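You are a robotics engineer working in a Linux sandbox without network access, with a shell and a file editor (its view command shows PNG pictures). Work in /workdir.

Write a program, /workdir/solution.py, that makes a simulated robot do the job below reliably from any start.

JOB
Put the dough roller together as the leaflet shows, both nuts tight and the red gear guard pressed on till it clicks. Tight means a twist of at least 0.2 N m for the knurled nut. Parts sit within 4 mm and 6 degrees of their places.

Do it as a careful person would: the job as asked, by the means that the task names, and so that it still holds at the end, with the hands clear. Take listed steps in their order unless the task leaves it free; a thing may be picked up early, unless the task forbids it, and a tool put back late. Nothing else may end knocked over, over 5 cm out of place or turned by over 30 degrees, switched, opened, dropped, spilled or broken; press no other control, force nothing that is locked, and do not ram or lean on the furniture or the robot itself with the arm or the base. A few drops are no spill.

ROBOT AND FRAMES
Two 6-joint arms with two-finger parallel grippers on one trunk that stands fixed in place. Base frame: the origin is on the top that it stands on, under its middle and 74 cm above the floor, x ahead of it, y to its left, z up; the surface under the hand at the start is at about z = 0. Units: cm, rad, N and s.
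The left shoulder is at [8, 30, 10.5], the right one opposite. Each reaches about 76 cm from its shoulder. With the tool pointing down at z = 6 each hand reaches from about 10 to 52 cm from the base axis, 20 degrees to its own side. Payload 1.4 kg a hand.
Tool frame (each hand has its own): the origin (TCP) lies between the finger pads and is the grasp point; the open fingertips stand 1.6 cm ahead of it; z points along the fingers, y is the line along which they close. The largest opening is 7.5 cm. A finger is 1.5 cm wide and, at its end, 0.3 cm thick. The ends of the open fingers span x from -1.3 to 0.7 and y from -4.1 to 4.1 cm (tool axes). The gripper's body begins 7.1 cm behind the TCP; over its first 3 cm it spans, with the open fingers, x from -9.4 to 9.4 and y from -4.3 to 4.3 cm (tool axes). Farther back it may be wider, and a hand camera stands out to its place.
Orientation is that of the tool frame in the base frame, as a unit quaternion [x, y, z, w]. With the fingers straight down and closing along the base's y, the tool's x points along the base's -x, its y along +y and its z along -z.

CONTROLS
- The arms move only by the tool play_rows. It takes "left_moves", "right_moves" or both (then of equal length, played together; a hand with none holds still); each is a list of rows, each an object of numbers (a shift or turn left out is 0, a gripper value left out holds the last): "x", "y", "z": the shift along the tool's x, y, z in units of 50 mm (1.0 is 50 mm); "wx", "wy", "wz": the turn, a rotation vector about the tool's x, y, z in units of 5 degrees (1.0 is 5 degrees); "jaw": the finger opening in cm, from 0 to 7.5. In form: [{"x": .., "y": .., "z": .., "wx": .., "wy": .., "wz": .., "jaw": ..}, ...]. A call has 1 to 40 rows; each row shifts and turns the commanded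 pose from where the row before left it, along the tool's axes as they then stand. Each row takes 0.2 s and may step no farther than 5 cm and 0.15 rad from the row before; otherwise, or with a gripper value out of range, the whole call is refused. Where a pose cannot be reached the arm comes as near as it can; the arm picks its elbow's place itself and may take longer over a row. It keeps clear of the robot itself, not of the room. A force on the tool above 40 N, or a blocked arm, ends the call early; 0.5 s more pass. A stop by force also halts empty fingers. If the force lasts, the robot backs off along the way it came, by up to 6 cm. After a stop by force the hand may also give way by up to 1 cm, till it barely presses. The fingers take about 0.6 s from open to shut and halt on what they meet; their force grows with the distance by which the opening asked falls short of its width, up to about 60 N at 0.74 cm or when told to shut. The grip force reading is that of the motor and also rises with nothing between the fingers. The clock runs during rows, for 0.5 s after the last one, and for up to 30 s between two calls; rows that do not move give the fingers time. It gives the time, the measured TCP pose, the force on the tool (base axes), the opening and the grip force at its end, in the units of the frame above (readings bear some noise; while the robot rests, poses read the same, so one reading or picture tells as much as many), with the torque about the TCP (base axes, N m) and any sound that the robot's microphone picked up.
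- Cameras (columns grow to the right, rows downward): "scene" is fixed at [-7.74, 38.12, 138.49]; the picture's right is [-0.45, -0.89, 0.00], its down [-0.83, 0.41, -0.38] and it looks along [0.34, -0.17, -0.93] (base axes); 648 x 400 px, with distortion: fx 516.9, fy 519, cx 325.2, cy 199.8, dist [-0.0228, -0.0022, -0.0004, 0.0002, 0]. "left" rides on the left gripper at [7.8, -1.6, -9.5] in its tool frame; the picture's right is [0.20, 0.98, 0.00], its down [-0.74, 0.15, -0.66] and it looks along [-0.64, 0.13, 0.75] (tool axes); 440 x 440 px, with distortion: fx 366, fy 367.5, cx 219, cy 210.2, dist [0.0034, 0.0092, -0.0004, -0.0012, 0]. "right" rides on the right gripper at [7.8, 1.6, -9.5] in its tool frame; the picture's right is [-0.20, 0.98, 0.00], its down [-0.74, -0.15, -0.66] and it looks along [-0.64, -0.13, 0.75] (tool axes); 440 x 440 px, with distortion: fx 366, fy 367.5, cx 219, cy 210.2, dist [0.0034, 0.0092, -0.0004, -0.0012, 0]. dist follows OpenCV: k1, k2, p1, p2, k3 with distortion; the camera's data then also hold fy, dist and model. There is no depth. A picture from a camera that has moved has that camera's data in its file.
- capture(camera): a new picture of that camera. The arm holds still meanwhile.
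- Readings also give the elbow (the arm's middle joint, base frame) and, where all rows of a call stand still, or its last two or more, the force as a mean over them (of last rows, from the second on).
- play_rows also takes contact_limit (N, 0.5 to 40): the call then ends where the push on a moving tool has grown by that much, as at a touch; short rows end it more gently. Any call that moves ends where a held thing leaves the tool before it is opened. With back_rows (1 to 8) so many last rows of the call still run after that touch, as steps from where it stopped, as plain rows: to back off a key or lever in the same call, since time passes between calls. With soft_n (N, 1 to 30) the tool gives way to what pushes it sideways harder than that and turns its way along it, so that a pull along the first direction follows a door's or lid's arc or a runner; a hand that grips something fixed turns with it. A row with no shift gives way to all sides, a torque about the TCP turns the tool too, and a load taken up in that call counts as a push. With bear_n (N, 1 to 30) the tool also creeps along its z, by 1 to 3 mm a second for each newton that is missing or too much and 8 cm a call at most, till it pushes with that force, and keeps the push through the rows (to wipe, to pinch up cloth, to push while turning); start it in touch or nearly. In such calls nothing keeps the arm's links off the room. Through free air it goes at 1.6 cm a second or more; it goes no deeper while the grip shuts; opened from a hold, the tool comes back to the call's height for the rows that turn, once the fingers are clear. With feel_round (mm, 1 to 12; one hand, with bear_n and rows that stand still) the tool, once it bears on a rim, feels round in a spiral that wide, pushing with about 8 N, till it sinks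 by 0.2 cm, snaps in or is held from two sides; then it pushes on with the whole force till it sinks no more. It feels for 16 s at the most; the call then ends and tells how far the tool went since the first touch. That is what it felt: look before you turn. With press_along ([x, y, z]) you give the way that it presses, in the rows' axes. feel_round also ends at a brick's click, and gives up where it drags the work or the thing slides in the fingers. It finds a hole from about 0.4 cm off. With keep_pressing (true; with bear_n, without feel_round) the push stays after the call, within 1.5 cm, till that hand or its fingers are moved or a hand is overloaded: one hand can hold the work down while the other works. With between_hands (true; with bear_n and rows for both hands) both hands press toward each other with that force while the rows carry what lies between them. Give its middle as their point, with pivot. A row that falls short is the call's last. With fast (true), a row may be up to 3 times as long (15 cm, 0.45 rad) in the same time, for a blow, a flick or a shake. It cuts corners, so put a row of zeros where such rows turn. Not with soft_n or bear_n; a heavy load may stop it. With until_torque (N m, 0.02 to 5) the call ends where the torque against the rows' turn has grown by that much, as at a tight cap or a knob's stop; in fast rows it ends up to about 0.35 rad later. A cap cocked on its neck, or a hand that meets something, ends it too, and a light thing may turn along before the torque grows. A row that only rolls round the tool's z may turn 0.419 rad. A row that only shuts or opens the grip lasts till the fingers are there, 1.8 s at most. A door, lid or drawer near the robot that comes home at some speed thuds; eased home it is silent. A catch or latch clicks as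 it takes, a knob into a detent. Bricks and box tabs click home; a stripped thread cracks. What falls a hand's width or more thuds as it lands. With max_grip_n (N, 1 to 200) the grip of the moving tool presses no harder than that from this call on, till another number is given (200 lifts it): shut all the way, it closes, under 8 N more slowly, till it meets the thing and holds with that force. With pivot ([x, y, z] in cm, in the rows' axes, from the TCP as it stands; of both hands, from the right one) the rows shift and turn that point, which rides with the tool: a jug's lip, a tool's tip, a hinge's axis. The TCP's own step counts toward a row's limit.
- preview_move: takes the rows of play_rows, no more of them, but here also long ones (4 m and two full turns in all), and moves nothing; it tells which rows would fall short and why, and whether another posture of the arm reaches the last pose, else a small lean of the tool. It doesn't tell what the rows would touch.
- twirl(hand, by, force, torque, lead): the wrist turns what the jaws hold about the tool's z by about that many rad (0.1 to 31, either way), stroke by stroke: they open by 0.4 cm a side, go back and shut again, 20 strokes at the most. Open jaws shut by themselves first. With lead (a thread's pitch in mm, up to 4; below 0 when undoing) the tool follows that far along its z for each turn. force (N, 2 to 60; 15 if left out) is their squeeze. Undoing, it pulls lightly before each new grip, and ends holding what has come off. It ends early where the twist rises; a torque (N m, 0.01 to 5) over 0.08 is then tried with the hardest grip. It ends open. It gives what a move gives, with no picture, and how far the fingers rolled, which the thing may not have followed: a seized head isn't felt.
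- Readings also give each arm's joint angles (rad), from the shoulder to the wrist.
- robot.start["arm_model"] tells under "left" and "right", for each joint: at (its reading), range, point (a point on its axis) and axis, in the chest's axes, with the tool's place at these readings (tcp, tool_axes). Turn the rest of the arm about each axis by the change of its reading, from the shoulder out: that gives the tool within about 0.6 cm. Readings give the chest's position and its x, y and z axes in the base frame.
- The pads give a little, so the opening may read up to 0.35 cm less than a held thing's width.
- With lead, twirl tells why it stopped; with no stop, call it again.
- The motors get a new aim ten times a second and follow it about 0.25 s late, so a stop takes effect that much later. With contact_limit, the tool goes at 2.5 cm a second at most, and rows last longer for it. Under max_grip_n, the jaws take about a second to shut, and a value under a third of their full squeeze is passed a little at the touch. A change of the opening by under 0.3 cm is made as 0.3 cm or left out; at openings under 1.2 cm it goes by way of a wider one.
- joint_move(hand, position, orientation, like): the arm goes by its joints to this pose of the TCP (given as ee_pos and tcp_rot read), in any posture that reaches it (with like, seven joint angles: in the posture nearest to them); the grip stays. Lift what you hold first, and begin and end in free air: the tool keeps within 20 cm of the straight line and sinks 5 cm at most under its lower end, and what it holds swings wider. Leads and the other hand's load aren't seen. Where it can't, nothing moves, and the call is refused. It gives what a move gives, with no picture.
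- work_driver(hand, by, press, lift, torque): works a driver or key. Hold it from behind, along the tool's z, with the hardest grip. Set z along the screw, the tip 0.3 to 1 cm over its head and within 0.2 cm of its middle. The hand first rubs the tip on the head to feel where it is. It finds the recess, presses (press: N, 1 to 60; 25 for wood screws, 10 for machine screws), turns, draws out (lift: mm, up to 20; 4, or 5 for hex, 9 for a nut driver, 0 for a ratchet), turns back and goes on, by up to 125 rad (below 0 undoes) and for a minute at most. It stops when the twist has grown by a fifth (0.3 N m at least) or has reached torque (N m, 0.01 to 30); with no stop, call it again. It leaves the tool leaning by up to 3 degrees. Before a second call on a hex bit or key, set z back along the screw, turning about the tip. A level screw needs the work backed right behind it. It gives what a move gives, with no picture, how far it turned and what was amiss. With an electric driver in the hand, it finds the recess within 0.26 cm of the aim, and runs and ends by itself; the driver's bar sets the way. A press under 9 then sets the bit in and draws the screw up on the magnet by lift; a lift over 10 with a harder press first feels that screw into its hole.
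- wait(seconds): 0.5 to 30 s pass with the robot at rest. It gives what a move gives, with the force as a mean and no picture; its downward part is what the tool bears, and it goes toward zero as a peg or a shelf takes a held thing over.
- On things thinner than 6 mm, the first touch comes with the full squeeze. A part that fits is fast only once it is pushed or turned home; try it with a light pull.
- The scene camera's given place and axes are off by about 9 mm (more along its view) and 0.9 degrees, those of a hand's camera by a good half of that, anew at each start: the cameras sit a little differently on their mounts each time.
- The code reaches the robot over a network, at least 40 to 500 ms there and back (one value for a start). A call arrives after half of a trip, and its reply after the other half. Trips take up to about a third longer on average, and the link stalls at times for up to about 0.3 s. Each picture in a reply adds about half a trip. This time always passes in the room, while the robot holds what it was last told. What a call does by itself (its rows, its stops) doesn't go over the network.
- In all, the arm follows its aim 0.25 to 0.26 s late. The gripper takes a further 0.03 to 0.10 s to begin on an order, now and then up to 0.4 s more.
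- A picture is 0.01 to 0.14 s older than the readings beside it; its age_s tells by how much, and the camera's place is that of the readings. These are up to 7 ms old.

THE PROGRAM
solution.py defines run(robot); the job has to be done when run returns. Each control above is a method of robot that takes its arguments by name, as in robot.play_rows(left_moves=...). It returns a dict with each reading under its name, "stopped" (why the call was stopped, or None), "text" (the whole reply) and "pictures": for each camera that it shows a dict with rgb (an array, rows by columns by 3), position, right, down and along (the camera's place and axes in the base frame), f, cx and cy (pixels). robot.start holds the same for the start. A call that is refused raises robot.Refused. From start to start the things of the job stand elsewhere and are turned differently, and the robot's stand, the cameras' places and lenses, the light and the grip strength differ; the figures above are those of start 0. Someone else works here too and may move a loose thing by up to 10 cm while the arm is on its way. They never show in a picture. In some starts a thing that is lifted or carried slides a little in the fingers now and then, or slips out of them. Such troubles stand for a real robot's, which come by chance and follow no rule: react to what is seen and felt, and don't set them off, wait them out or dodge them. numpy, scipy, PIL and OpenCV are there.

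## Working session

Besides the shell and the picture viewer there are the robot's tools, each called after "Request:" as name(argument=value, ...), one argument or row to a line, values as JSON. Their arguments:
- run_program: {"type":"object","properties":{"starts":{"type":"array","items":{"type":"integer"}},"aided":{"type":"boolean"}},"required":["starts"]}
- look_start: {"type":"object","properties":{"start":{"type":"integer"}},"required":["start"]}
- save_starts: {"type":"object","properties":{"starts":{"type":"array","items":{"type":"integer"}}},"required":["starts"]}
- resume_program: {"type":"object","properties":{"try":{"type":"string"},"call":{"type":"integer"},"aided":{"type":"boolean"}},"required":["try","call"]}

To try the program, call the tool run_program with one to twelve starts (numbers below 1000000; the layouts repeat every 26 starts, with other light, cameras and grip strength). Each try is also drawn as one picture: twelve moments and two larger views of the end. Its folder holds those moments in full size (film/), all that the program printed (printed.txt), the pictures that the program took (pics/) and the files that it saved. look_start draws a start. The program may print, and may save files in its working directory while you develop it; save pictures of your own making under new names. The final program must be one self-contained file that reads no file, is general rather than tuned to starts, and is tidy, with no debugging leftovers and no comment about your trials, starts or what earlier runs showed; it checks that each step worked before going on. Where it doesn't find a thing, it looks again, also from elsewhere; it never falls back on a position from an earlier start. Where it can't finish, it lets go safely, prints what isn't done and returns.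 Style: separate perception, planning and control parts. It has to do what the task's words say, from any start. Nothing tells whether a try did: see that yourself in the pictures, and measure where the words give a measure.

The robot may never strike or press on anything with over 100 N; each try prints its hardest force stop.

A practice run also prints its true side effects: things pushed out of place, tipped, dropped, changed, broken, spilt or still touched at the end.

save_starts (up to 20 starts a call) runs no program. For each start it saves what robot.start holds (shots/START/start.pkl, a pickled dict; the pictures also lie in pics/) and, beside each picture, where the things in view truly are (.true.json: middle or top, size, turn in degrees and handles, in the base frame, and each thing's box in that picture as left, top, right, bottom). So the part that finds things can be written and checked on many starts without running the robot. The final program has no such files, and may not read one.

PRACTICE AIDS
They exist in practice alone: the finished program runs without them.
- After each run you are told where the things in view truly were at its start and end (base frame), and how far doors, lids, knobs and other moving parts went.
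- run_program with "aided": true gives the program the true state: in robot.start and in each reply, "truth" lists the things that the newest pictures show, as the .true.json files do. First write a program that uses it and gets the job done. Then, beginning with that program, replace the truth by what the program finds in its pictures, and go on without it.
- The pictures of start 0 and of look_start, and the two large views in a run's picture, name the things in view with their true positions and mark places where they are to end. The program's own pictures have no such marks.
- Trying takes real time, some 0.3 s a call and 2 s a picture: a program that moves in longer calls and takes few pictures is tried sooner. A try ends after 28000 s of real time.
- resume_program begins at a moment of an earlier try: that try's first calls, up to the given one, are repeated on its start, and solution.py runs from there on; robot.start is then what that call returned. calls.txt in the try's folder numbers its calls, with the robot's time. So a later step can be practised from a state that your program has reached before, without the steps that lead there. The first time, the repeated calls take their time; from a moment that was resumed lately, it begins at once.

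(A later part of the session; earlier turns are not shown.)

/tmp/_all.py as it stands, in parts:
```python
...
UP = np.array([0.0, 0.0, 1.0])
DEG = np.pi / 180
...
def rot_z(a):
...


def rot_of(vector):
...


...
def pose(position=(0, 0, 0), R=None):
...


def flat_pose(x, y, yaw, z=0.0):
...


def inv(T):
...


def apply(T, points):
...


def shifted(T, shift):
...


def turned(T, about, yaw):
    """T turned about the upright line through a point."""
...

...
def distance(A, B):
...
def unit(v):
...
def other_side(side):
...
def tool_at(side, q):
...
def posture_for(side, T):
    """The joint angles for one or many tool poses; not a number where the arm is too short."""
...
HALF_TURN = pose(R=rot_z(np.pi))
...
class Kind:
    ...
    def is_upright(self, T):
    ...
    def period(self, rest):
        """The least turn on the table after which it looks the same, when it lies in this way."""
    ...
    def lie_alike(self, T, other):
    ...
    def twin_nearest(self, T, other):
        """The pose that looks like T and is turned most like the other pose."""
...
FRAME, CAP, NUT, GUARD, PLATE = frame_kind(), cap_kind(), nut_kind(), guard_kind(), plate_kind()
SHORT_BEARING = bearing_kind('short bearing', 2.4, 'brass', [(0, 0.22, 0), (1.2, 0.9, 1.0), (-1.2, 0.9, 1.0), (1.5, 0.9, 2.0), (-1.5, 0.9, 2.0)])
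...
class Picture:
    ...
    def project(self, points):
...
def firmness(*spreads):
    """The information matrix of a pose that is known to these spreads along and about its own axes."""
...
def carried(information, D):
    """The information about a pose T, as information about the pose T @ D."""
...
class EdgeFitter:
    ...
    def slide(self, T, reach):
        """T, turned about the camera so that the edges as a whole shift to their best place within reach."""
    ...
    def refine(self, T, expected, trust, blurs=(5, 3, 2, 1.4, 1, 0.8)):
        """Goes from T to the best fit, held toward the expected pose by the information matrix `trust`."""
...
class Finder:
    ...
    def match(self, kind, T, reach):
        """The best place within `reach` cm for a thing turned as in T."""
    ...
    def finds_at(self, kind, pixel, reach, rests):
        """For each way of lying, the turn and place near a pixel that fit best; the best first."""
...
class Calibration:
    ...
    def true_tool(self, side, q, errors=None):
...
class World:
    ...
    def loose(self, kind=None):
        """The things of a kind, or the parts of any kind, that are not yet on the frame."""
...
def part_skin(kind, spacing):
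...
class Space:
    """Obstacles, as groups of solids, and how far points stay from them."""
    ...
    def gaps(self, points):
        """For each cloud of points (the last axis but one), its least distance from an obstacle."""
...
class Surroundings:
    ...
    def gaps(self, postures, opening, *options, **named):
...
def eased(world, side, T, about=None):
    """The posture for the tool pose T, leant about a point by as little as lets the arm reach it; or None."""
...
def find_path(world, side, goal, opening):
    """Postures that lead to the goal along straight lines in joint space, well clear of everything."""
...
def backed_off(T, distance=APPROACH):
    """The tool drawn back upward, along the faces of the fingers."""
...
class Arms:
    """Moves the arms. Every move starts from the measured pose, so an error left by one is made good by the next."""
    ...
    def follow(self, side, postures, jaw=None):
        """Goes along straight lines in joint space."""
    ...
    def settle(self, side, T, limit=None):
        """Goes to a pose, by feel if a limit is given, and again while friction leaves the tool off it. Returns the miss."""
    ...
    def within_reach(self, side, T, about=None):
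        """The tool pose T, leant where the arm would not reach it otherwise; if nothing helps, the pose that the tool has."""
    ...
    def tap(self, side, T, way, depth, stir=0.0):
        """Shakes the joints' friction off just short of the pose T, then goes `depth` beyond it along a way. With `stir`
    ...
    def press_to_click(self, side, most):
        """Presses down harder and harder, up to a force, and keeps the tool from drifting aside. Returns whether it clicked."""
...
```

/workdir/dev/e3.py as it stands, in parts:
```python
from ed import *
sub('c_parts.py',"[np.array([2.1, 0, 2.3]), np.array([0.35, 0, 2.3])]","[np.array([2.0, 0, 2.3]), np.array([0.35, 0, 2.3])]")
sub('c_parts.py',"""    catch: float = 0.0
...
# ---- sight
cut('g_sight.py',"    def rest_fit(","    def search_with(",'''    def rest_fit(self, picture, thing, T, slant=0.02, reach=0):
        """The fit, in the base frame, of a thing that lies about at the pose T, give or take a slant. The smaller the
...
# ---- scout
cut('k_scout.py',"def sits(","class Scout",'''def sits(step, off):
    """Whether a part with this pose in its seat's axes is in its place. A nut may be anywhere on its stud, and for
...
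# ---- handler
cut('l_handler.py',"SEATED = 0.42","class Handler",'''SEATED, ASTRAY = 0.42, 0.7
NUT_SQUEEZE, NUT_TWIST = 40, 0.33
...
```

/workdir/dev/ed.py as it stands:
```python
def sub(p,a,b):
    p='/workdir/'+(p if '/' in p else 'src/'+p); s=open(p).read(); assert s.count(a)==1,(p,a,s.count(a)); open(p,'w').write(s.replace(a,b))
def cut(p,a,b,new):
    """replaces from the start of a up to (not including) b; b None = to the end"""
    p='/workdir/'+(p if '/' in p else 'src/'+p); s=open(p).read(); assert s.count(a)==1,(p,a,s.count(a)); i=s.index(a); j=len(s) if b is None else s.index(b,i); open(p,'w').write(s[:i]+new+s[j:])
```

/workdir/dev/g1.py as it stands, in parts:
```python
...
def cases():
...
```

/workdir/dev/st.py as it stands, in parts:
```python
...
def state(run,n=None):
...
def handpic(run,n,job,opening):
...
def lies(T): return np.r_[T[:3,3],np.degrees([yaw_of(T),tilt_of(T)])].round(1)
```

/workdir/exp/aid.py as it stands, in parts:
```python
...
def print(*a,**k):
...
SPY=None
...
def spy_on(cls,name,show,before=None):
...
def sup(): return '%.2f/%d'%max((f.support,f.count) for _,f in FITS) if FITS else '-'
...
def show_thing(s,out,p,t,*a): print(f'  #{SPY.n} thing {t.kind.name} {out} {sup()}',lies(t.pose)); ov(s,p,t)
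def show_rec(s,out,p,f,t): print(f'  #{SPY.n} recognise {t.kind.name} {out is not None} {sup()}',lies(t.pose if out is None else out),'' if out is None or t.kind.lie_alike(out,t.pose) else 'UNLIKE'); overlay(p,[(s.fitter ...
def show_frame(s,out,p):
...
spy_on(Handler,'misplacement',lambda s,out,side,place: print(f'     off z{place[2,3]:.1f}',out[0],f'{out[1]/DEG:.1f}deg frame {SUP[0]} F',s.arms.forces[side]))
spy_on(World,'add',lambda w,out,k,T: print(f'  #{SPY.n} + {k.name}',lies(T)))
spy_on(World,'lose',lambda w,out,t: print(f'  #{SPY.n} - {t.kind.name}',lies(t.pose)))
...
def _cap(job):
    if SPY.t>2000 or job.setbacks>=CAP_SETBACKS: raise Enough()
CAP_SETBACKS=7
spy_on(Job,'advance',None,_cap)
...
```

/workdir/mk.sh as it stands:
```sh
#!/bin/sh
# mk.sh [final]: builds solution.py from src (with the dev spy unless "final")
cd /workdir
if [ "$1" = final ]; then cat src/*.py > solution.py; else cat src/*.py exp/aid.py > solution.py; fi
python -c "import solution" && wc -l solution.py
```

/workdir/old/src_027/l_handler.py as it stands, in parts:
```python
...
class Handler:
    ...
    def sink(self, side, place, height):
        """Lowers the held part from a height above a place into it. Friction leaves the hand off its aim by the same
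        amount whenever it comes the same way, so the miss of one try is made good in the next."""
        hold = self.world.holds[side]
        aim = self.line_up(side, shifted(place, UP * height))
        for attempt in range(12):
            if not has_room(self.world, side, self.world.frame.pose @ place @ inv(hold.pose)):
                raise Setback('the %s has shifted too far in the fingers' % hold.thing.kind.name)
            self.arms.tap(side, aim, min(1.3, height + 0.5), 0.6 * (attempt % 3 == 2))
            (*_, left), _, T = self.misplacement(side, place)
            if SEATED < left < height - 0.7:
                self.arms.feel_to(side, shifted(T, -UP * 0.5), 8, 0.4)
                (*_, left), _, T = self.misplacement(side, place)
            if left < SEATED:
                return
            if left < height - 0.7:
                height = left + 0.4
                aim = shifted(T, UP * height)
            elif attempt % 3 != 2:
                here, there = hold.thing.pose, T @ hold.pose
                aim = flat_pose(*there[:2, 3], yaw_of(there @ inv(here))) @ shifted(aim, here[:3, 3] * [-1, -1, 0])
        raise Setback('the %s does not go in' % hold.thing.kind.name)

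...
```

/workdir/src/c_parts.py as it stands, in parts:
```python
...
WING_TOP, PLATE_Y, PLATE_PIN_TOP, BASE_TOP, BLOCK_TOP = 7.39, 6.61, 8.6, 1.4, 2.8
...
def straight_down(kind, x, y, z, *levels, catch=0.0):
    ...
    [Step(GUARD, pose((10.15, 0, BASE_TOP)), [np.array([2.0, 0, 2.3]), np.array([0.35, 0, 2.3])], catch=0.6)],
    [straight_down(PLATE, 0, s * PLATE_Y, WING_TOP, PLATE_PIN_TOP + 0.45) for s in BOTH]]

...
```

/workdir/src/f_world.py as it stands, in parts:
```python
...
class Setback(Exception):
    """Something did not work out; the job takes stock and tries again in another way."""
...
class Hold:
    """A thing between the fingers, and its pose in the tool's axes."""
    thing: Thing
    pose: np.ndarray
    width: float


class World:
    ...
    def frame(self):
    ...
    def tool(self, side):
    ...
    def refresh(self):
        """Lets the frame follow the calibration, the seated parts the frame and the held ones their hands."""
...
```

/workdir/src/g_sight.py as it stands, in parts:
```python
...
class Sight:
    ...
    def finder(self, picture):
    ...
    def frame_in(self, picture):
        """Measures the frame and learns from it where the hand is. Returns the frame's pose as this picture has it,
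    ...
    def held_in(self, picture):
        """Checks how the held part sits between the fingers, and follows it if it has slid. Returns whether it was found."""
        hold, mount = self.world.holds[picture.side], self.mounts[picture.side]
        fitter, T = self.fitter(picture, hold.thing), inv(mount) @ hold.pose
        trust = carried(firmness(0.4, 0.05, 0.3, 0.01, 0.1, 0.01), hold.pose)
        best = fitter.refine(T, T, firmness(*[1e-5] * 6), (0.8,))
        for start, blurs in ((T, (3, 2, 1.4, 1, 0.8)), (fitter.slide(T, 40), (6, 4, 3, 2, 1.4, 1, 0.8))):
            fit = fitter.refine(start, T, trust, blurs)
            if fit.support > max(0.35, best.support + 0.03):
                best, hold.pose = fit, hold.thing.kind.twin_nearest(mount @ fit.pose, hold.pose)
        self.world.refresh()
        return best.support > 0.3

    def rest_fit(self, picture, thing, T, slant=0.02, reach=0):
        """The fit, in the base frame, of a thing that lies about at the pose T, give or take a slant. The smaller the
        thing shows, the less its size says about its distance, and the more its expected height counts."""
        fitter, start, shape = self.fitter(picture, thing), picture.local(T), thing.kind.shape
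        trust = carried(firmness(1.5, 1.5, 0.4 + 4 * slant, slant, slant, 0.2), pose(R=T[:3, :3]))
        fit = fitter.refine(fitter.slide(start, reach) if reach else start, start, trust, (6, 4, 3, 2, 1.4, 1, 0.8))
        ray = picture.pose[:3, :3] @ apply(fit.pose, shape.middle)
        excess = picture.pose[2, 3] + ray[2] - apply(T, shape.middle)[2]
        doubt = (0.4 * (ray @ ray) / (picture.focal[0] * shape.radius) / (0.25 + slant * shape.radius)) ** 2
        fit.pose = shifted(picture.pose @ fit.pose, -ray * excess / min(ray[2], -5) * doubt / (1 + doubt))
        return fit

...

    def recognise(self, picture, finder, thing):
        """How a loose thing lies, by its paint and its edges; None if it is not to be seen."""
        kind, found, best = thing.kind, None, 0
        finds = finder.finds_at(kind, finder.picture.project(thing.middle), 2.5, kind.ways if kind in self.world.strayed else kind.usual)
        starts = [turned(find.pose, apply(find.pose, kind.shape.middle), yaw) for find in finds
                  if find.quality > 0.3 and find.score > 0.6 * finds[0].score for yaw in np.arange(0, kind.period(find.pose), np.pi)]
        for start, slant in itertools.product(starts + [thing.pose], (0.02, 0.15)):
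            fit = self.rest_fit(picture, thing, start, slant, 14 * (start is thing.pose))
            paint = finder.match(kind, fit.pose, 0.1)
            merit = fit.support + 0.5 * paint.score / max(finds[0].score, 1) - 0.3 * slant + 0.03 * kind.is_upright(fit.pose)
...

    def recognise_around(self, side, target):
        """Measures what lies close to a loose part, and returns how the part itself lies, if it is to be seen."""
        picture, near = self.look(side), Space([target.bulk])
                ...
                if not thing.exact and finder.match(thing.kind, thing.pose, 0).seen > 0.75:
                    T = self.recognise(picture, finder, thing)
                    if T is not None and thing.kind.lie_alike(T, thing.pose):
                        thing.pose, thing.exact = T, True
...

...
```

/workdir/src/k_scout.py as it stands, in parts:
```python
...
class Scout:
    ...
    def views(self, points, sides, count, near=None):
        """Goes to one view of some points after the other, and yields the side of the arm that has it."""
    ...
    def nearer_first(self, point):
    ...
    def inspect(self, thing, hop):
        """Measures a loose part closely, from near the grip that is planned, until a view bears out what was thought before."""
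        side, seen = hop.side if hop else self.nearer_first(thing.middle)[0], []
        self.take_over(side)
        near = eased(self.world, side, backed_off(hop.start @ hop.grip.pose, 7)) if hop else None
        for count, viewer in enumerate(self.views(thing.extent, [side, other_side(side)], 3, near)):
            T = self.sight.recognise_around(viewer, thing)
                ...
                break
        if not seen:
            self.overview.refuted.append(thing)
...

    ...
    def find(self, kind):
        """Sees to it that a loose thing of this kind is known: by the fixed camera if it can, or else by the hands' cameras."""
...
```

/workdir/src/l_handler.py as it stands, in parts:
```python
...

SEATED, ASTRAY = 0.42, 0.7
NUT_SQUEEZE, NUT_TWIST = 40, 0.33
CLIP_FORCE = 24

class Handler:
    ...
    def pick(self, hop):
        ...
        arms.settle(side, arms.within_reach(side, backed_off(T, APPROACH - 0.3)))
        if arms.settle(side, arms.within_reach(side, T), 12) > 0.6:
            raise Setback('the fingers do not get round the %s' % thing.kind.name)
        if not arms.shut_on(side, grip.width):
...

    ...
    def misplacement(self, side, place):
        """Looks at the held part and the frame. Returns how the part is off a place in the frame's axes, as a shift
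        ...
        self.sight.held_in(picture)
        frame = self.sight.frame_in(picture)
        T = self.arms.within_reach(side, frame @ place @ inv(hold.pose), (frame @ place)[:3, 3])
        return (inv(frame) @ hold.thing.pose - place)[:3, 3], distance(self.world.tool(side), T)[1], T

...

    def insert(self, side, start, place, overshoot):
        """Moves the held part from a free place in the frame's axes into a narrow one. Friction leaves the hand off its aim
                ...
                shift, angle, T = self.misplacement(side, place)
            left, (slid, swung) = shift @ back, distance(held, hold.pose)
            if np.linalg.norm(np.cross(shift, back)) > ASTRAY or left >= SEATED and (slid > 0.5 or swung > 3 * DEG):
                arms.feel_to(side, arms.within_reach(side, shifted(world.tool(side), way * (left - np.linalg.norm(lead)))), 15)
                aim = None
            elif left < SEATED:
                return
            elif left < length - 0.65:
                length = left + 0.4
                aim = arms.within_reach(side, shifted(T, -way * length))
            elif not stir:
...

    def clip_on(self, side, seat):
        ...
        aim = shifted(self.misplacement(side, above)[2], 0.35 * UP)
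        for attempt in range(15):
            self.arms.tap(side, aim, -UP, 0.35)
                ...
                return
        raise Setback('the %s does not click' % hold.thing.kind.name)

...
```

```bash
cd /workdir; sed -n 38,46p runs/028_start8/calls.txt; cd dev; cat > t8.py <<'E'
from st import *
job=state('028_start8',37); w=job.world; p=handpic('028_start8',41,job,7.5); side='right'
w.postures[side]=p.q; w.openings[side]=7.5
print('errors',np.degrees(w.calibration.errors[side][:6]).round(1),w.calibration.errors[side][6:])
th=w.loose(SHORT_BEARING)[0]; th.pose=flat_pose(61,-8,np.radians(139.5),-0.3)
G=pose((0,1.9,2.6),rot_of(np.radians([110.4,110.4,-29.6])))
goal=eased(w,side,backed_off(th.pose@G)); path=find_path(w,side,goal,4.2)
print('start',p.q.round(2),tool_at(side,p.q)[:3,3]); 
for q in path: print(q.round(2),tool_at(side,q)[:3,3].round(1),w.calibration.true_tool(side,q)[:3,3].round(1))
class R:
    def play(s,side,poses,jaw): 
        for T in poses: print('  ',T[:3,3].round(1),posture_for(side,T).round(2))
a=Arms.__new__(Arms); a.world=w; a.play=R().play; a.follow(side,path)
for t in w.things: print(t.kind.name,lies(t.pose))
E
python t8.py
```

```text
38 84.3 s capture
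39 93.6 s play_rows
40 94.9 s play_rows
41 95.1 s capture
42 99.6 s play_rows
43 101.1 s play_rows
44 102.5 s play_rows
45 109.1 s play_rows
46 109.3 s capture
errors [-0.7  1.3  0.4  3.7  0.6 -1.1] [ 0.713 -0.045 -0.086]
start [0.37 0.94 0.51 1.22 1.5  0.7 ] [55.667 -6.475 12.423]
[ 0.34  1.03  0.55  1.01  1.3  -0.45] [60.2 -8.   7.4] [59.8 -9.4  5.5]
   [55.7 -6.5 12.2] [0.37 0.94 0.51 1.21 1.5  0.66]
   [55.9 -6.6 11.9] [0.37 0.95 0.51 1.19 1.48 0.58]
   [56.2 -6.8 11.3] [0.36 0.96 0.52 1.17 1.46 0.47]
   [56.5 -7.  10.8] [0.36 0.97 0.52 1.15 1.44 0.35]
   [56.9 -7.2 10.3] [0.36 0.97 0.52 1.13 1.42 0.24]
   [57.3 -7.3  9.8] [0.36 0.98 0.53 1.11 1.4  0.12]
   [57.8 -7.5  9.3] [0.35 0.99 0.53 1.09 1.38 0.01]
   [58.4 -7.7  8.8] [ 0.35  1.    0.54  1.07  1.36 -0.11]
   [59.  -7.8  8.3] [ 0.35  1.01  0.54  1.05  1.34 -0.22]
   [59.6 -7.9  7.9] [ 0.35  1.02  0.54  1.03  1.32 -0.34]
   [60.  -7.9  7.6] [ 0.34  1.03  0.54  1.02  1.31 -0.42]
   [60.2 -8.   7.4] [ 0.34  1.03  0.55  1.01  1.3  -0.45]
leaflet [ 65.8  10.5  -0.  -91.1   0. ]
frame [18.   5.   0.   4.8  0. ]
plate [ 44.3 -17.3  -0.  128.6   0. ]
plate [ 53.8   5.7  -0.  107.1   0. ]
handwheel roll [ 43.4  38.4   4.6 -56.2   0. ]
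plain roll [ 35.7  33.3   4.6 -55.9   0. ]
guard [ 22.4  29.3  -0.  -35.2   0. ]
roll rest [ 39.7  35.9   0.  123.1   0. ]
plate rest [ 45.9 -20.6  -0.   90.9   0. ]
rolling pin [ 66.9 -52.9   0.    0.    0. ]
cap [ 30.4 -23.8  -0.   95.    0. ]
cap [50.2  3.7 -0.  25.   0. ]
short bearing [ 61.   -8.   -0.3 139.5   0. ]
tall bearing [ 41.3 -32.   -0.   15.    0. ]
tall bearing [ 31.2 -16.5  -0.  160.    0. ]
short bearing [10.9  4.7  4.6  5.5  1.3]
nut [ 38.8  15.3  -0.  -10.    0. ]
nut [ 40.    7.1  -0.  -10.    0. ]
```

```bash
cd /workdir; cat > solution.py <<'E'
def run(robot):
    for k,v in robot.start.items():
        if k.startswith('right') or not k.startswith(('left','pict','arm_m','chest','truth')): print(k,str(v)[:600])
E
```

```text
(no output)
```

Request:
resume_program(
  try="028_start8",
  call=42,
)

```text
start 8: the program ran to its end; ended at 100 s after 0 calls; force stops 0; side effects: none; picture: runs/029_start8/film.png
truly, at the start (base frame, cm): roller frame middle [19.7, 5.0, 6.9], turned 5.0 degrees; short bearing middle [60.9, -7.4, 1.2], turned -40.0 degrees; tall bearing middle [31.2, -16.5, 2.1], turned 163.0 degrees; bearing cap middle [30.3, -23.7, 0.6], turned -85.0 degrees; short bearing middle [17.1, -13.0, 1.2], turned 172.0 degrees; tall bearing middle [41.2, -32.1, 2.1], turned 16.0 degrees; bearing cap middle [50.4, 3.6, 0.6], turned -152.0 degrees; plain roll middle [36.4, 32.4, 4.6], turned -56.0 degrees; handwheel roll middle [42.6, 39.3, 4.6], turned -56.0 degrees; feed plate middle [53.9, 5.9, 1.5], turned -73.0 degrees; feed plate middle [44.2, -17.1, 2.1], turned -50.0 degrees; knurled nut middle [40.1, 7.1, 0.9], turned 150.0 degrees; knurled nut middle [38.9, 15.3, 0.9], turned -45.0 degrees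; gear guard middle [22.7, 29.1, 6.0], turned 148.0 degrees; roll rest middle [39.6, 35.8, 2.4], turned -56.0 degrees; plate rest middle [45.9, -20.6, 0.6], turned -90.0 degrees
truly, at the end (base frame, cm): roller frame middle [19.7, 5.0, 6.9], turned 5.0 degrees; short bearing middle [60.9, -7.4, 1.2], turned -40.0 degrees; tall bearing middle [31.2, -16.5, 2.1], turned 163.0 degrees; short bearing middle [11.4, 4.3, 5.7], turned -175.0 degrees; tall bearing middle [41.2, -32.1, 2.1], turned 16.0 degrees; bearing cap middle [50.4, 3.6, 0.6], turned -152.0 degrees; plain roll middle [36.4, 32.4, 4.6], turned -56.0 degrees; handwheel roll middle [42.6, 39.3, 4.6], turned -56.0 degrees; feed plate middle [53.9, 5.9, 1.5], turned -73.0 degrees; feed plate middle [44.2, -17.1, 2.1], turned -50.0 degrees; knurled nut middle [40.1, 7.1, 0.9], turned 150.0 degrees; knurled nut middle [38.9, 15.3, 0.9], turned -45.0 degrees; gear guard middle [22.7, 29.1, 6.0], turned 148.0 degrees; plate rest middle [45.9, -20.6, 0.6], turned -90.0 degrees; leaflet middle [75.5, 10.4, 13.3], turned -91.0 degrees; roll rest middle [39.6, 35.8, 2.4], turned -56.0 degrees
stopped None
text time: 99.6
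left_ee_pos: [18.3, 56.48, 24.21]
left_tcp_rot: [-0.524, 0.825, 0.113, 0.181]
left_contact_force: [-0.2, 0.7, 0.2]
left_wrist_torque: [0.01, 0.01, 0.0]
left_opening: 7.51
left_grasp_force: 0.1
left_joint angles: [-1.138, -0.059, 0.0, 1.417, 1.351, 1.566, -0.005]
left_elbow: [6.21, 30.38, 36.9]
right_ee_pos: [59.56, -8.42, 5.34]
right_tcp_rot: [-0.398, 0.877, 0.113, 0.245]
right_contact_force: [-0.2, -0.3, -3.0]
right_wrist_torque: [-0.04, 0.07, -0.06]
right_opening: 4.21
right_grasp_force: 0.0
right_joint angles: [0.34, 1.091, 0.0, 0.492, 1.072, 1.311, -0.447]
right_elbow: [30.01, -
time 99.6
right_ee_pos [59.56, -8.42, 5.34]
right_tcp_rot [-0.398, 0.877, 0.113, 0.245]
right_contact_force [-0.2, -0.3, -3.0]
right_wrist_torque [-0.04, 0.07, -0.06]
right_opening 4.21
right_grasp_force 0.0
right_joint angles [0.34, 1.091, 0.0, 0.492, 1.072, 1.311, -0.447]
right_elbow [30.01, -21.5, 22.71]
right joints allow a turn about the tool's z of [0.0, -1.571]
```

```bash
cd /workdir; grep -n "JOINT_RANGE\|def leeway" -A3 src/b_kinematics.py | head -50
```

```text
8:JOINT_RANGE = np.array([[-2.58, 3.01], [-1.53, 2.05], [0.27, 3.05], [-1.535, 1.535], [0.035, 3.1], [-2.059, 2.059]])
9-UPPER_ARM, FOREARM, WRIST = 26.4, np.array([24.5, 0.0, 6.0]), 7.4
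10-HAND = np.array([-4.4, 0.0, -16.63])
11-DOWN = np.diag([-1.0, 1.0, -1.0])
--
69:def leeway(q):
70-    """How far a posture is from the nearest end of a joint's range."""
71:    return np.nan_to_num(np.minimum(q - JOINT_RANGE[:, 0], JOINT_RANGE[:, 1] - q).min(-1), nan=-1.0)
72-
73-
74-def pointing(yaw, pitch=0.0):
```

```bash
cd /workdir; cat runs/029_start8/printed.txt | tail -3; cat > solution.py <<'E'
def show(r):
    print(r['time'],r['right_ee_pos'],r['right_joint angles'],r['right_contact_force'],r['right_opening'],r['stopped'],[ (k,str(v)[:150]) for k,v in r.items() if not k.startswith(('left','right_','pict','arm_m','chest','truth','text','time','stopped'))])
def run(robot):
    show(robot.start)
    for _ in range(4): show(robot.wait(seconds=0.5))
E
```

```text
right_joint angles [0.34, 1.091, 0.0, 0.492, 1.072, 1.311, -0.447]
right_elbow [30.01, -21.5, 22.71]
right joints allow a turn about the tool's z of [0.0, -1.571]
```

Request:
resume_program(
  try="028_start8",
  call=39,
)

```text
start 8: the program ran to its end; ended at 98 s after 4 calls; force stops 0; side effects: none; picture: runs/030_start8/film.png
truly, at the start (base frame, cm): roller frame middle [19.7, 5.0, 6.9], turned 5.0 degrees; short bearing middle [60.9, -7.4, 1.2], turned -40.0 degrees; tall bearing middle [31.2, -16.5, 2.1], turned 163.0 degrees; bearing cap middle [30.3, -23.7, 0.6], turned -85.0 degrees; short bearing middle [17.1, -13.0, 1.2], turned 172.0 degrees; tall bearing middle [41.2, -32.1, 2.1], turned 16.0 degrees; bearing cap middle [50.4, 3.6, 0.6], turned -152.0 degrees; plain roll middle [36.4, 32.4, 4.6], turned -56.0 degrees; handwheel roll middle [42.6, 39.3, 4.6], turned -56.0 degrees; feed plate middle [53.9, 5.9, 1.5], turned -73.0 degrees; feed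 plate middle [44.2, -17.1, 2.1], turned -50.0 degrees; knurled nut middle [40.1, 7.1, 0.9], turned 150.0 degrees; knurled nut middle [38.9, 15.3, 0.9], turned -45.0 degrees; gear guard middle [22.7, 29.1, 6.0], turned 148.0 degrees; roll rest middle [39.6, 35.8, 2.4], turned -56.0 degrees; plate rest middle [45.9, -20.6, 0.6], turned -90.0 degrees
truly, at the end (base frame, cm): roller frame middle [19.7, 5.0, 6.9], turned 5.0 degrees; short bearing middle [60.9, -7.4, 1.2], turned -40.0 degrees; tall bearing middle [31.2, -16.5, 2.1], turned 163.0 degrees; short bearing middle [11.4, 4.3, 5.7], turned -175.0 degrees; tall bearing middle [41.2, -32.1, 2.1], turned 16.0 degrees; bearing cap middle [50.4, 3.6, 0.6], turned -152.0 degrees; plain roll middle [36.4, 32.4, 4.6], turned -56.0 degrees; handwheel roll middle [42.6, 39.3, 4.6], turned -56.0 degrees; feed plate middle [53.9, 5.9, 1.5], turned -73.0 degrees; feed plate middle [44.2, -17.1, 2.1], turned -50.0 degrees; knurled nut middle [40.1, 7.1, 0.9], turned 150.0 degrees; knurled nut middle [38.9, 15.3, 0.9], turned -45.0 degrees; gear guard middle [22.7, 29.1, 6.0], turned 148.0 degrees; plate rest middle [45.9, -20.6, 0.6], turned -90.0 degrees; leaflet middle [75.5, 10.4, 13.3], turned -91.0 degrees; roll rest middle [39.6, 35.8, 2.4], turned -56.0 degrees
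93.6 [55.91, -6.32, 12.93] [0.372, 0.925, 0.0, 0.518, 1.197, 1.504, 0.698] [2.2, 0.5, 0.1] 3.16 None [("right joints allow a turn about the tool's z of", '[1.222, -0.175]')]
94.8 [55.64, -6.4, 11.99] [0.372, 0.944, 0.0, 0.511, 1.216, 1.506, 0.702] [2.5, 1.1, 1.0] 3.16 None []
95.9 [55.64, -6.41, 11.99] [0.372, 0.944, 0.0, 0.511, 1.216, 1.506, 0.702] [2.2, 1.3, 0.3] 3.16 None []
97.1 [55.64, -6.41, 11.99] [0.372, 0.944, 0.0, 0.511, 1.216, 1.506, 0.702] [2.3, 0.0, 0.9] 3.16 None []
98.3 [55.64, -6.41, 11.99] [0.372, 0.944, 0.0, 0.511, 1.216, 1.506, 0.702] [2.8, 0.1, 1.0] 3.16 None []
```

Request:
resume_program(
  try="028_start8",
  call=42,
)

```text
start 8: the program ran to its end; ended at 104 s after 4 calls; force stops 0; side effects: none; picture: runs/031_start8/film.png
truly, at the start (base frame, cm): roller frame middle [19.7, 5.0, 6.9], turned 5.0 degrees; short bearing middle [60.9, -7.4, 1.2], turned -40.0 degrees; tall bearing middle [31.2, -16.5, 2.1], turned 163.0 degrees; bearing cap middle [30.3, -23.7, 0.6], turned -85.0 degrees; short bearing middle [17.1, -13.0, 1.2], turned 172.0 degrees; tall bearing middle [41.2, -32.1, 2.1], turned 16.0 degrees; bearing cap middle [50.4, 3.6, 0.6], turned -152.0 degrees; plain roll middle [36.4, 32.4, 4.6], turned -56.0 degrees; handwheel roll middle [42.6, 39.3, 4.6], turned -56.0 degrees; feed plate middle [53.9, 5.9, 1.5], turned -73.0 degrees; feed plate middle [44.2, -17.1, 2.1], turned -50.0 degrees; knurled nut middle [40.1, 7.1, 0.9], turned 150.0 degrees; knurled nut middle [38.9, 15.3, 0.9], turned -45.0 degrees; gear guard middle [22.7, 29.1, 6.0], turned 148.0 degrees; roll rest middle [39.6, 35.8, 2.4], turned -56.0 degrees; plate rest middle [45.9, -20.6, 0.6], turned -90.0 degrees
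truly, at the end (base frame, cm): roller frame middle [19.7, 5.0, 6.9], turned 5.0 degrees; short bearing middle [60.9, -7.4, 1.2], turned -40.0 degrees; tall bearing middle [31.2, -16.5, 2.1], turned 163.0 degrees; short bearing middle [11.4, 4.3, 5.7], turned -175.0 degrees; tall bearing middle [41.2, -32.1, 2.1], turned 16.0 degrees; bearing cap middle [50.4, 3.6, 0.6], turned -152.0 degrees; plain roll middle [36.4, 32.4, 4.6], turned -56.0 degrees; handwheel roll middle [42.6, 39.3, 4.6], turned -56.0 degrees; feed plate middle [53.9, 5.9, 1.5], turned -73.0 degrees; feed plate middle [44.2, -17.1, 2.1], turned -50.0 degrees; knurled nut middle [40.1, 7.1, 0.9], turned 150.0 degrees; knurled nut middle [38.9, 15.3, 0.9], turned -45.0 degrees; gear guard middle [22.7, 29.1, 6.0], turned 148.0 degrees; plate rest middle [45.9, -20.6, 0.6], turned -90.0 degrees; leaflet middle [75.5, 10.4, 13.3], turned -91.0 degrees; roll rest middle [39.6, 35.8, 2.4], turned -56.0 degrees
99.6 [59.56, -8.42, 5.34] [0.34, 1.091, 0.0, 0.492, 1.072, 1.311, -0.447] [-0.2, -0.3, -3.0] 4.21 None [("right joints allow a turn about the tool's z of", '[0.0, -1.571]')]
100.8 [59.65, -8.36, 5.49] [0.34, 1.091, 0.0, 0.487, 1.072, 1.311, -0.445] [-6.2, -1.9, -2.9] 4.21 None []
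101.9 [59.65, -8.36, 5.5] [0.34, 1.091, 0.0, 0.487, 1.072, 1.311, -0.445] [-6.5, -2.7, -3.0] 4.21 None []
103.1 [59.66, -8.37, 5.51] [0.34, 1.091, 0.0, 0.487, 1.072, 1.311, -0.445] [-5.2, -2.9, -2.9] 4.21 None []
104.2 [59.66, -8.37, 5.51] [0.34, 1.091, 0.0, 0.487, 1.072, 1.311, -0.445] [-7.3, -2.3, -3.8] 4.21 None []
```

```bash
cd /workdir/dev; cat > _e.py <<'E'
from ed import *
# held plate
cut('g_sight.py','        """Checks how the held part sits between the fingers','        self.world.refresh()\n        return best.support','''        """Checks how the held part sits between the fingers, and follows it if it has slid. Returns whether it was found.
        A plate may show little but its long edges, which hardly tell its distance, so it takes more to believe that it has."""
        hold, mount = self.world.holds[picture.side], self.mounts[picture.side]
        fitter, T = self.fitter(picture, hold.thing), inv(mount) @ hold.pose
        trust = carried(firmness(0.4, 0.05, 0.3, 0.01, 0.1, 0.01), hold.pose)
        weight, gain = (10, 0.12) if hold.thing.kind is PLATE else (1, 0.03)
        best = fitter.refine(T, T, firmness(*[1e-5] * 6), (0.8,))
        for fit, margin in ((fitter.refine(T, T, weight * trust, (3, 2, 1.4, 1, 0.8)), 0.03),
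                            (fitter.refine(fitter.slide(T, 40), T, trust, (6, 4, 3, 2, 1.4, 1, 0.8)), gain)):
            if fit.support > max(0.35, best.support + margin):
                best, hold.pose = fit, hold.thing.kind.twin_nearest(mount @ fit.pose, hold.pose)
''')
# depth outliers
sub('g_sight.py','''        fit.pose = shifted(picture.pose @ fit.pose, -ray * excess / min(ray[2], -5) * doubt / (1 + doubt))
''','''        lowest = apply(picture.pose @ fit.pose, shape.corners)[:, 2].min()
        fit.pose = shifted(picture.pose @ fit.pose, -ray / min(ray[2], -5) * min(excess * doubt / (1 + doubt), lowest + 0.7))
''')
# slant, facing
cut('g_sight.py','    def recognise(self, picture','    def recognise_around','''    def may_lean(self, thing):
        """Plates are laid out leaning; other parts lean only after they have been moved, and only if something props them."""
        props = Space([other.bulk for other in self.world.things if other is not thing])
        return (thing.kind is PLATE or thing.kind in self.world.strayed) and props.gaps(apply(thing.pose, part_skin(thing.kind, 1.5))) < 1.5

    def facing(self, finder, thing, T):
        """A standing guard has nearly the same edges from the front as from behind, so its paint has to tell which way it
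        faces. Returns its pose, and whether the view does tell; if not, it is taken to face as was thought."""
        if thing.kind is not GUARD or not GUARD.is_upright(T):
            return T, True
        both = [T, T @ HALF_TURN]
        scores = [finder.match(GUARD, each, 0.1).score for each in both]
        if min(scores) < 0.94 * max(scores):
            return both[np.argmax(scores)], True
        return min(both, key=lambda each: distance(each, thing.pose)[1]), False

    def recognise(self, picture, finder, thing):
        """How a loose thing lies, by its paint and its edges (None if it is not to be seen), and whether its facing is plain."""
        kind, found, best = thing.kind, None, 0
        finds = finder.finds_at(kind, finder.picture.project(thing.middle), 2.5, kind.ways if kind in self.world.strayed else kind.usual)
        starts = [turned(find.pose, apply(find.pose, kind.shape.middle), yaw) for find in finds
                  if find.quality > 0.3 and find.score > 0.6 * finds[0].score for yaw in np.arange(0, kind.period(find.pose), np.pi)]
        for start, slant in itertools.product(starts + [thing.pose], (0.02, 0.15)[:1 + self.may_lean(thing)]):
            fit = self.rest_fit(picture, thing, start, slant, 14 * (start is thing.pose))
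            paint = finder.match(kind, fit.pose, 0.1)
            merit = fit.support + 0.5 * paint.score / max(finds[0].score, 1) - 0.3 * slant + 0.03 * kind.is_upright(fit.pose)
            if merit > best and fit.support > (self.FOUND if paint.quality > 0.5 else self.SURE):
                found, best = fit.pose, merit
        return (None, False) if found is None else self.facing(finder, thing, found)

''')
sub('g_sight.py','and returns how the part itself lies, if it is to be seen."""','and then recognises the part itself."""')
sub('g_sight.py','T = self.recognise(picture, finder, thing)\n','T = self.recognise(picture, finder, thing)[0]\n')
cut('k_scout.py','        for count, viewer in enumerate(self.views(thing.extent, [side, other_side(side)], 3, near))','        if not seen:','''        for count, viewer in enumerate(self.views(thing.extent, [side, other_side(side)], 5 if thing.kind is GUARD else 3, near)):
            T, plain = self.sight.recognise_around(viewer, thing)
            if T is not None:
                seen.append(thing.pose)
                thing.pose, thing.exact, faced = T, True, faced or plain
            if T is not None and faced and any(thing.kind.lie_alike(T, earlier) for earlier in seen) or count and not seen:
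                break
''')
sub('k_scout.py','side, seen = hop.side if hop else self.nearer_first(thing.middle)[0], []','side, seen, faced = hop.side if hop else self.nearer_first(thing.middle)[0], [], False')
# pick
sub('l_handler.py','''        if arms.settle(side, arms.within_reach(side, T), 12) > 0.6:
            raise''','''        miss = arms.settle(side, arms.within_reach(side, T), 12)
        sunk = np.clip((world.tool(side) - T)[2, 3], 0, max(0, -thing.lowest))
        T = shifted(T, UP * sunk)
        if miss - sunk > 0.6:
            raise''')
# plates
sub('f_world.py','''    """A thing between the fingers, and its pose in the tool's axes."""
    thing: Thing
    pose: np.ndarray
    width: float
''','''    """A thing between the fingers, and its pose in the tool's axes. `bias` is by how much it seems to be off a place on
    the frame when it is truly there."""
    thing: Thing
    pose: np.ndarray
    width: float
    bias: np.ndarray = field(default_factory=lambda: np.zeros(3))
''')
sub('l_handler.py','''        frame = self.sight.frame_in(picture)
        T =''','''        frame, place = self.sight.frame_in(picture), shifted(place, hold.bias)
        T =''')
sub('l_handler.py','''    def insert(self, side, start''','''    def rejudge_distance(self, side, height):
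        """A plate that bears on its pins but seems to stand higher is farther from the camera than it seems.
        Takes that into account, and returns whether it makes a difference."""
        hold = self.world.holds[side]
        change = np.clip(hold.bias[2] + height - PLATE_ON_PINS, 0, 0.7) - hold.bias[2]
        if hold.thing.kind is not PLATE or abs(change) < 0.2:
            return False
        sight = (inv(self.world.frame.pose) @ self.world.tool(side))[:3, :3] @ unit((self.sight.mounts[side] - hold.pose)[:3, 3] * [1, 0, 1])
        hold.bias = (hold.bias[2] + change) * np.r_[sight[:2] / max(sight[2], 0.6), 1]
        return True

    def insert(self, side, start''')
sub('l_handler.py','''            elif left < SEATED:
                return
''','''            elif left < SEATED:
                return
            elif self.rejudge_distance(side, left):
                aim = None
''')
# clip
cut('l_handler.py','        for attempt in range(15):','        raise Setback(\'the %s does not click','''        for attempt in range(12):
            self.arms.tap(side, aim, -UP, 0.35)
            shift, angle, T = self.misplacement(side, above)
            if np.abs(shift[:2]).max() > ASTRAY:
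                break
            aim = self.arms.within_reach(side, shifted(T, UP * shift[2]) @ inv(self.world.tool(side)) @ aim, hold.thing.pose[:3, 3])
            ready = np.abs(shift[:2]).max() < 0.13 and angle < 1.5 * DEG
            if shift[2] < 0.8 and (ready or attempt % 3 == 2) and self.arms.press_to_click(side, CLIP_FORCE + attempt):
                return
''')
sub('../exp/aid.py'.replace('../',''),'def show_rec(s,out,p,f,t): print(f\'  #{SPY.n} recognise {t.kind.name} {out is not None} {sup()}\',','def show_rec(s,out,p,f,t): out,plain=out; print(f\'  #{SPY.n} recognise {t.kind.name} {out is not None} {sup()}\',\'\' if plain else \'UNFACED\',')
sub('exp/aid.py','spy_on(World,\'add\'','spy_on(Handler,\'rejudge_distance\',lambda h,out,side,l: out and print(\'     bias\',h.world.holds[side].bias))\nspy_on(World,\'add\'')
sub('exp/aid.py','CAP_SETBACKS=7','CAP_SETBACKS=12'); sub('exp/aid.py','SPY.t>2000','SPY.t>2800')
E
python _e.py; grep -n "truly" ../runs/028_start8/printed.txt | head -2; grep -a "off_seat" ../runs/028_start*/log.txt -B1 | grep -a -A1 "thing plate" | grep -a off_seat | cut -c1-120
```

```text
../runs/028_start10/log.txt:     off_seat [ 0.   -0.11  0.2  -0.89  0.1  -0.08]
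../runs/028_start10/log.txt:     off_seat [-0.01  0.04  0.2  -1.02 -0.15  0.21]
../runs/028_start11/log.txt:     off_seat [ 0.03  0.13  0.26  1.01  0.41 -0.16]
../runs/028_start11/log.txt:     off_seat [ 0.19 -0.    0.25  0.39  0.94 -0.34]
../runs/028_start12/log.txt:     off_seat [-0.07 -0.1   0.38 -0.41  0.02 -0.52]
../runs/028_start12/log.txt:     off_seat [-0.05 -0.16  0.11  0.98 -0.5   0.17]
../runs/028_start14/log.txt:     off_seat [ 0.06  0.89  1.49 -1.75  0.1  -0.32]
../runs/028_start14/log.txt:     off_seat [-0.   -0.11  0.07  0.13 -0.32  0.38]
../runs/028_start14/log.txt:     off_seat [-0.15  0.1   0.17 -0.37 -0.24  0.24]
../runs/028_start19/log.txt:     off_seat [ 0.31 -0.04  0.05  0.22  1.11 -0.48]
../runs/028_start19/log.txt:     off_seat [ 0.01 -0.1   0.1  -0.07 -0.22  0.51]
../runs/028_start20/log.txt:     off_seat [ 0.01 -0.08  0.46 -0.8   0.22  0.11]
../runs/028_start20/log.txt:     off_seat [ 0.37  0.02  0.24  0.35 -0.07 -0.37]
../runs/028_start20/log.txt:     off_seat [-0.02  0.    0.24 -1.15  0.04  0.07]
../runs/028_start7/log.txt:     off_seat [-0.18 -0.01  0.24  1.03 -0.32  0.43]
../runs/028_start7/log.txt:     off_seat [ 0.02 -0.06  0.34 -0.5  -0.35 -0.07]
../runs/028_start8/log.txt:     off_seat [-0.06  0.34  0.92  0.9  -0.21  0.42]
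../runs/028_start8/log.txt:     off_seat [ 0.09 -0.13  0.29 -0.13 -0.35  0.22]
../runs/028_start8/log.txt:     off_seat [-0.09  0.08  0.43 -0.22  0.05  0.42]
```

```bash
cd /workdir/dev; cat > _e.py <<'E'
from ed import *
sub('c_parts.py','straight_down(PLATE, 0, s * PLATE_Y, WING_TOP, PLATE_PIN_TOP + 0.45)','straight_down(PLATE, 0, s * PLATE_Y, WING_TOP + 0.2, PLATE_PIN_TOP + 0.7)')
sub('l_handler.py','SEATED, ASTRAY = 0.42, 0.7\n','SEATED, ASTRAY = 0.42, 0.7\nPLATE_SEATED, PLATE_ON_PINS = 0.65, 1.1\n')
sub('l_handler.py','''            left, (slid, swung) = shift @ back, distance(held, hold.pose)
''','''            left, (slid, swung) = shift @ back, distance(held, hold.pose)
            seated = left < (PLATE_SEATED - hold.bias[2] / 2 if hold.thing.kind is PLATE else SEATED)
''')
sub('l_handler.py','> ASTRAY or left >= SEATED and (slid','> ASTRAY or not seated and (slid')
sub('l_handler.py','''            elif left < SEATED:
''','''            elif seated:
''')
E
python _e.py; cd ..; ./mk.sh; cd dev; cat > g2.py <<'E'
from g1 import *
for run,n,job,p,th in cases():
    S=job.sight; true=th.pose.copy(); out=[]
    for flip in (0,np.pi):
        th.pose=true@pose(R=rot_z(flip)); T,plain=S.recognise(p,S.finder(p),th); out.append((plain, None if T is None else distance(T,true)[1]<1))
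    print(run[4:],n,out)
E
python g2.py | awk '{print $3,$4,$5,$6}' | sort | uniq -c; cat t3.py | head -30
```

```text
2756 solution.py
      6 [(False, np.True_), (False, np.False_)]
     19 [(True, np.True_), (True, np.True_)]
from plan import *
def built(s,upto,j4=0):
    w=world_of(s)
    for e in w.calibration.errors.values(): e[3]=j4*DEG
    for g in STAGES:
        if g[0].kind is upto: break
        for st in g:
            th=(w.loose(st.kind) or [None])[0]
            if th is None: th=Thing(st.kind,np.eye(4)); w.things.append(th)
            w.seated[st]=th
    w.refresh(); return w
def detail(W,kind,st,side,top=8,place=1):
    th=W.loose(kind)[st if place==0 else 0]; st=W.open_steps(kind)[0 if place==0 else st]; P=GripPlanner(W,th,st); A=P.later[side]; rows=[]
    print(kind.name,side,'at',P.places[place,1][:3,3],'yaw %.0f'%np.degrees(yaw_of(P.places[place,1])),'r %.1f'%np.linalg.norm((P.places[place,1][:3,3]-shoulder(side))[:2]),'bearing %.0f'%np.degrees(np.arctan2(*(P.places[place,1][:3,3]-shoulder(side))[1::-1])))
    for i,(s,g) in enumerate(P.grips):
        if s!=side: continue
        for t,tw in enumerate(P.twins):
            T=P.places[place,1]@tw@g.pose
            if T[2,2]>0.1: continue
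            tools=[T]+[shifted(T,sh*x) for x in (P.seat_way if place else [APPROACH*UP]) for sh in (.5,1)]
            q=postures_near(W,side,np.array(tools)); lw=leeway(q); o=opened(g.width,TIGHT_GAP)
            if lw.min()<-0.4: continue
            k=lw.argmin(); j=np.minimum(q[k]-JOINT_RANGE[:,0],JOINT_RANGE[:,1]-q[k]).argmin()
            low=apply(T,hand_outline(side))[:,2].min()
            rows.append((lw.min(),j,A.own_gaps(q,o).min(),A.thing_gaps(q,o,.35,loaded=False,floor=-np.inf).min(),low,T[:3,2].round(2),T[:3,0].round(2),(tw@g.pose)[:3,3].round(1),g.width))
    rows.sort(key=lambda r:-min(r[0]*10,r[2],r[3]*3,r[4]))
    for r in rows[:top]: print('  lee %.2f j%d own %.2f thing %.2f low %.1f'%r[:5],*r[5:])
if __name__=='__main__':
  for s in (5,23):
    w=built(s,PLATE,-4); print(s,w.frame.pose[:3,3],np.degrees(yaw_of(w.frame.pose)))
```

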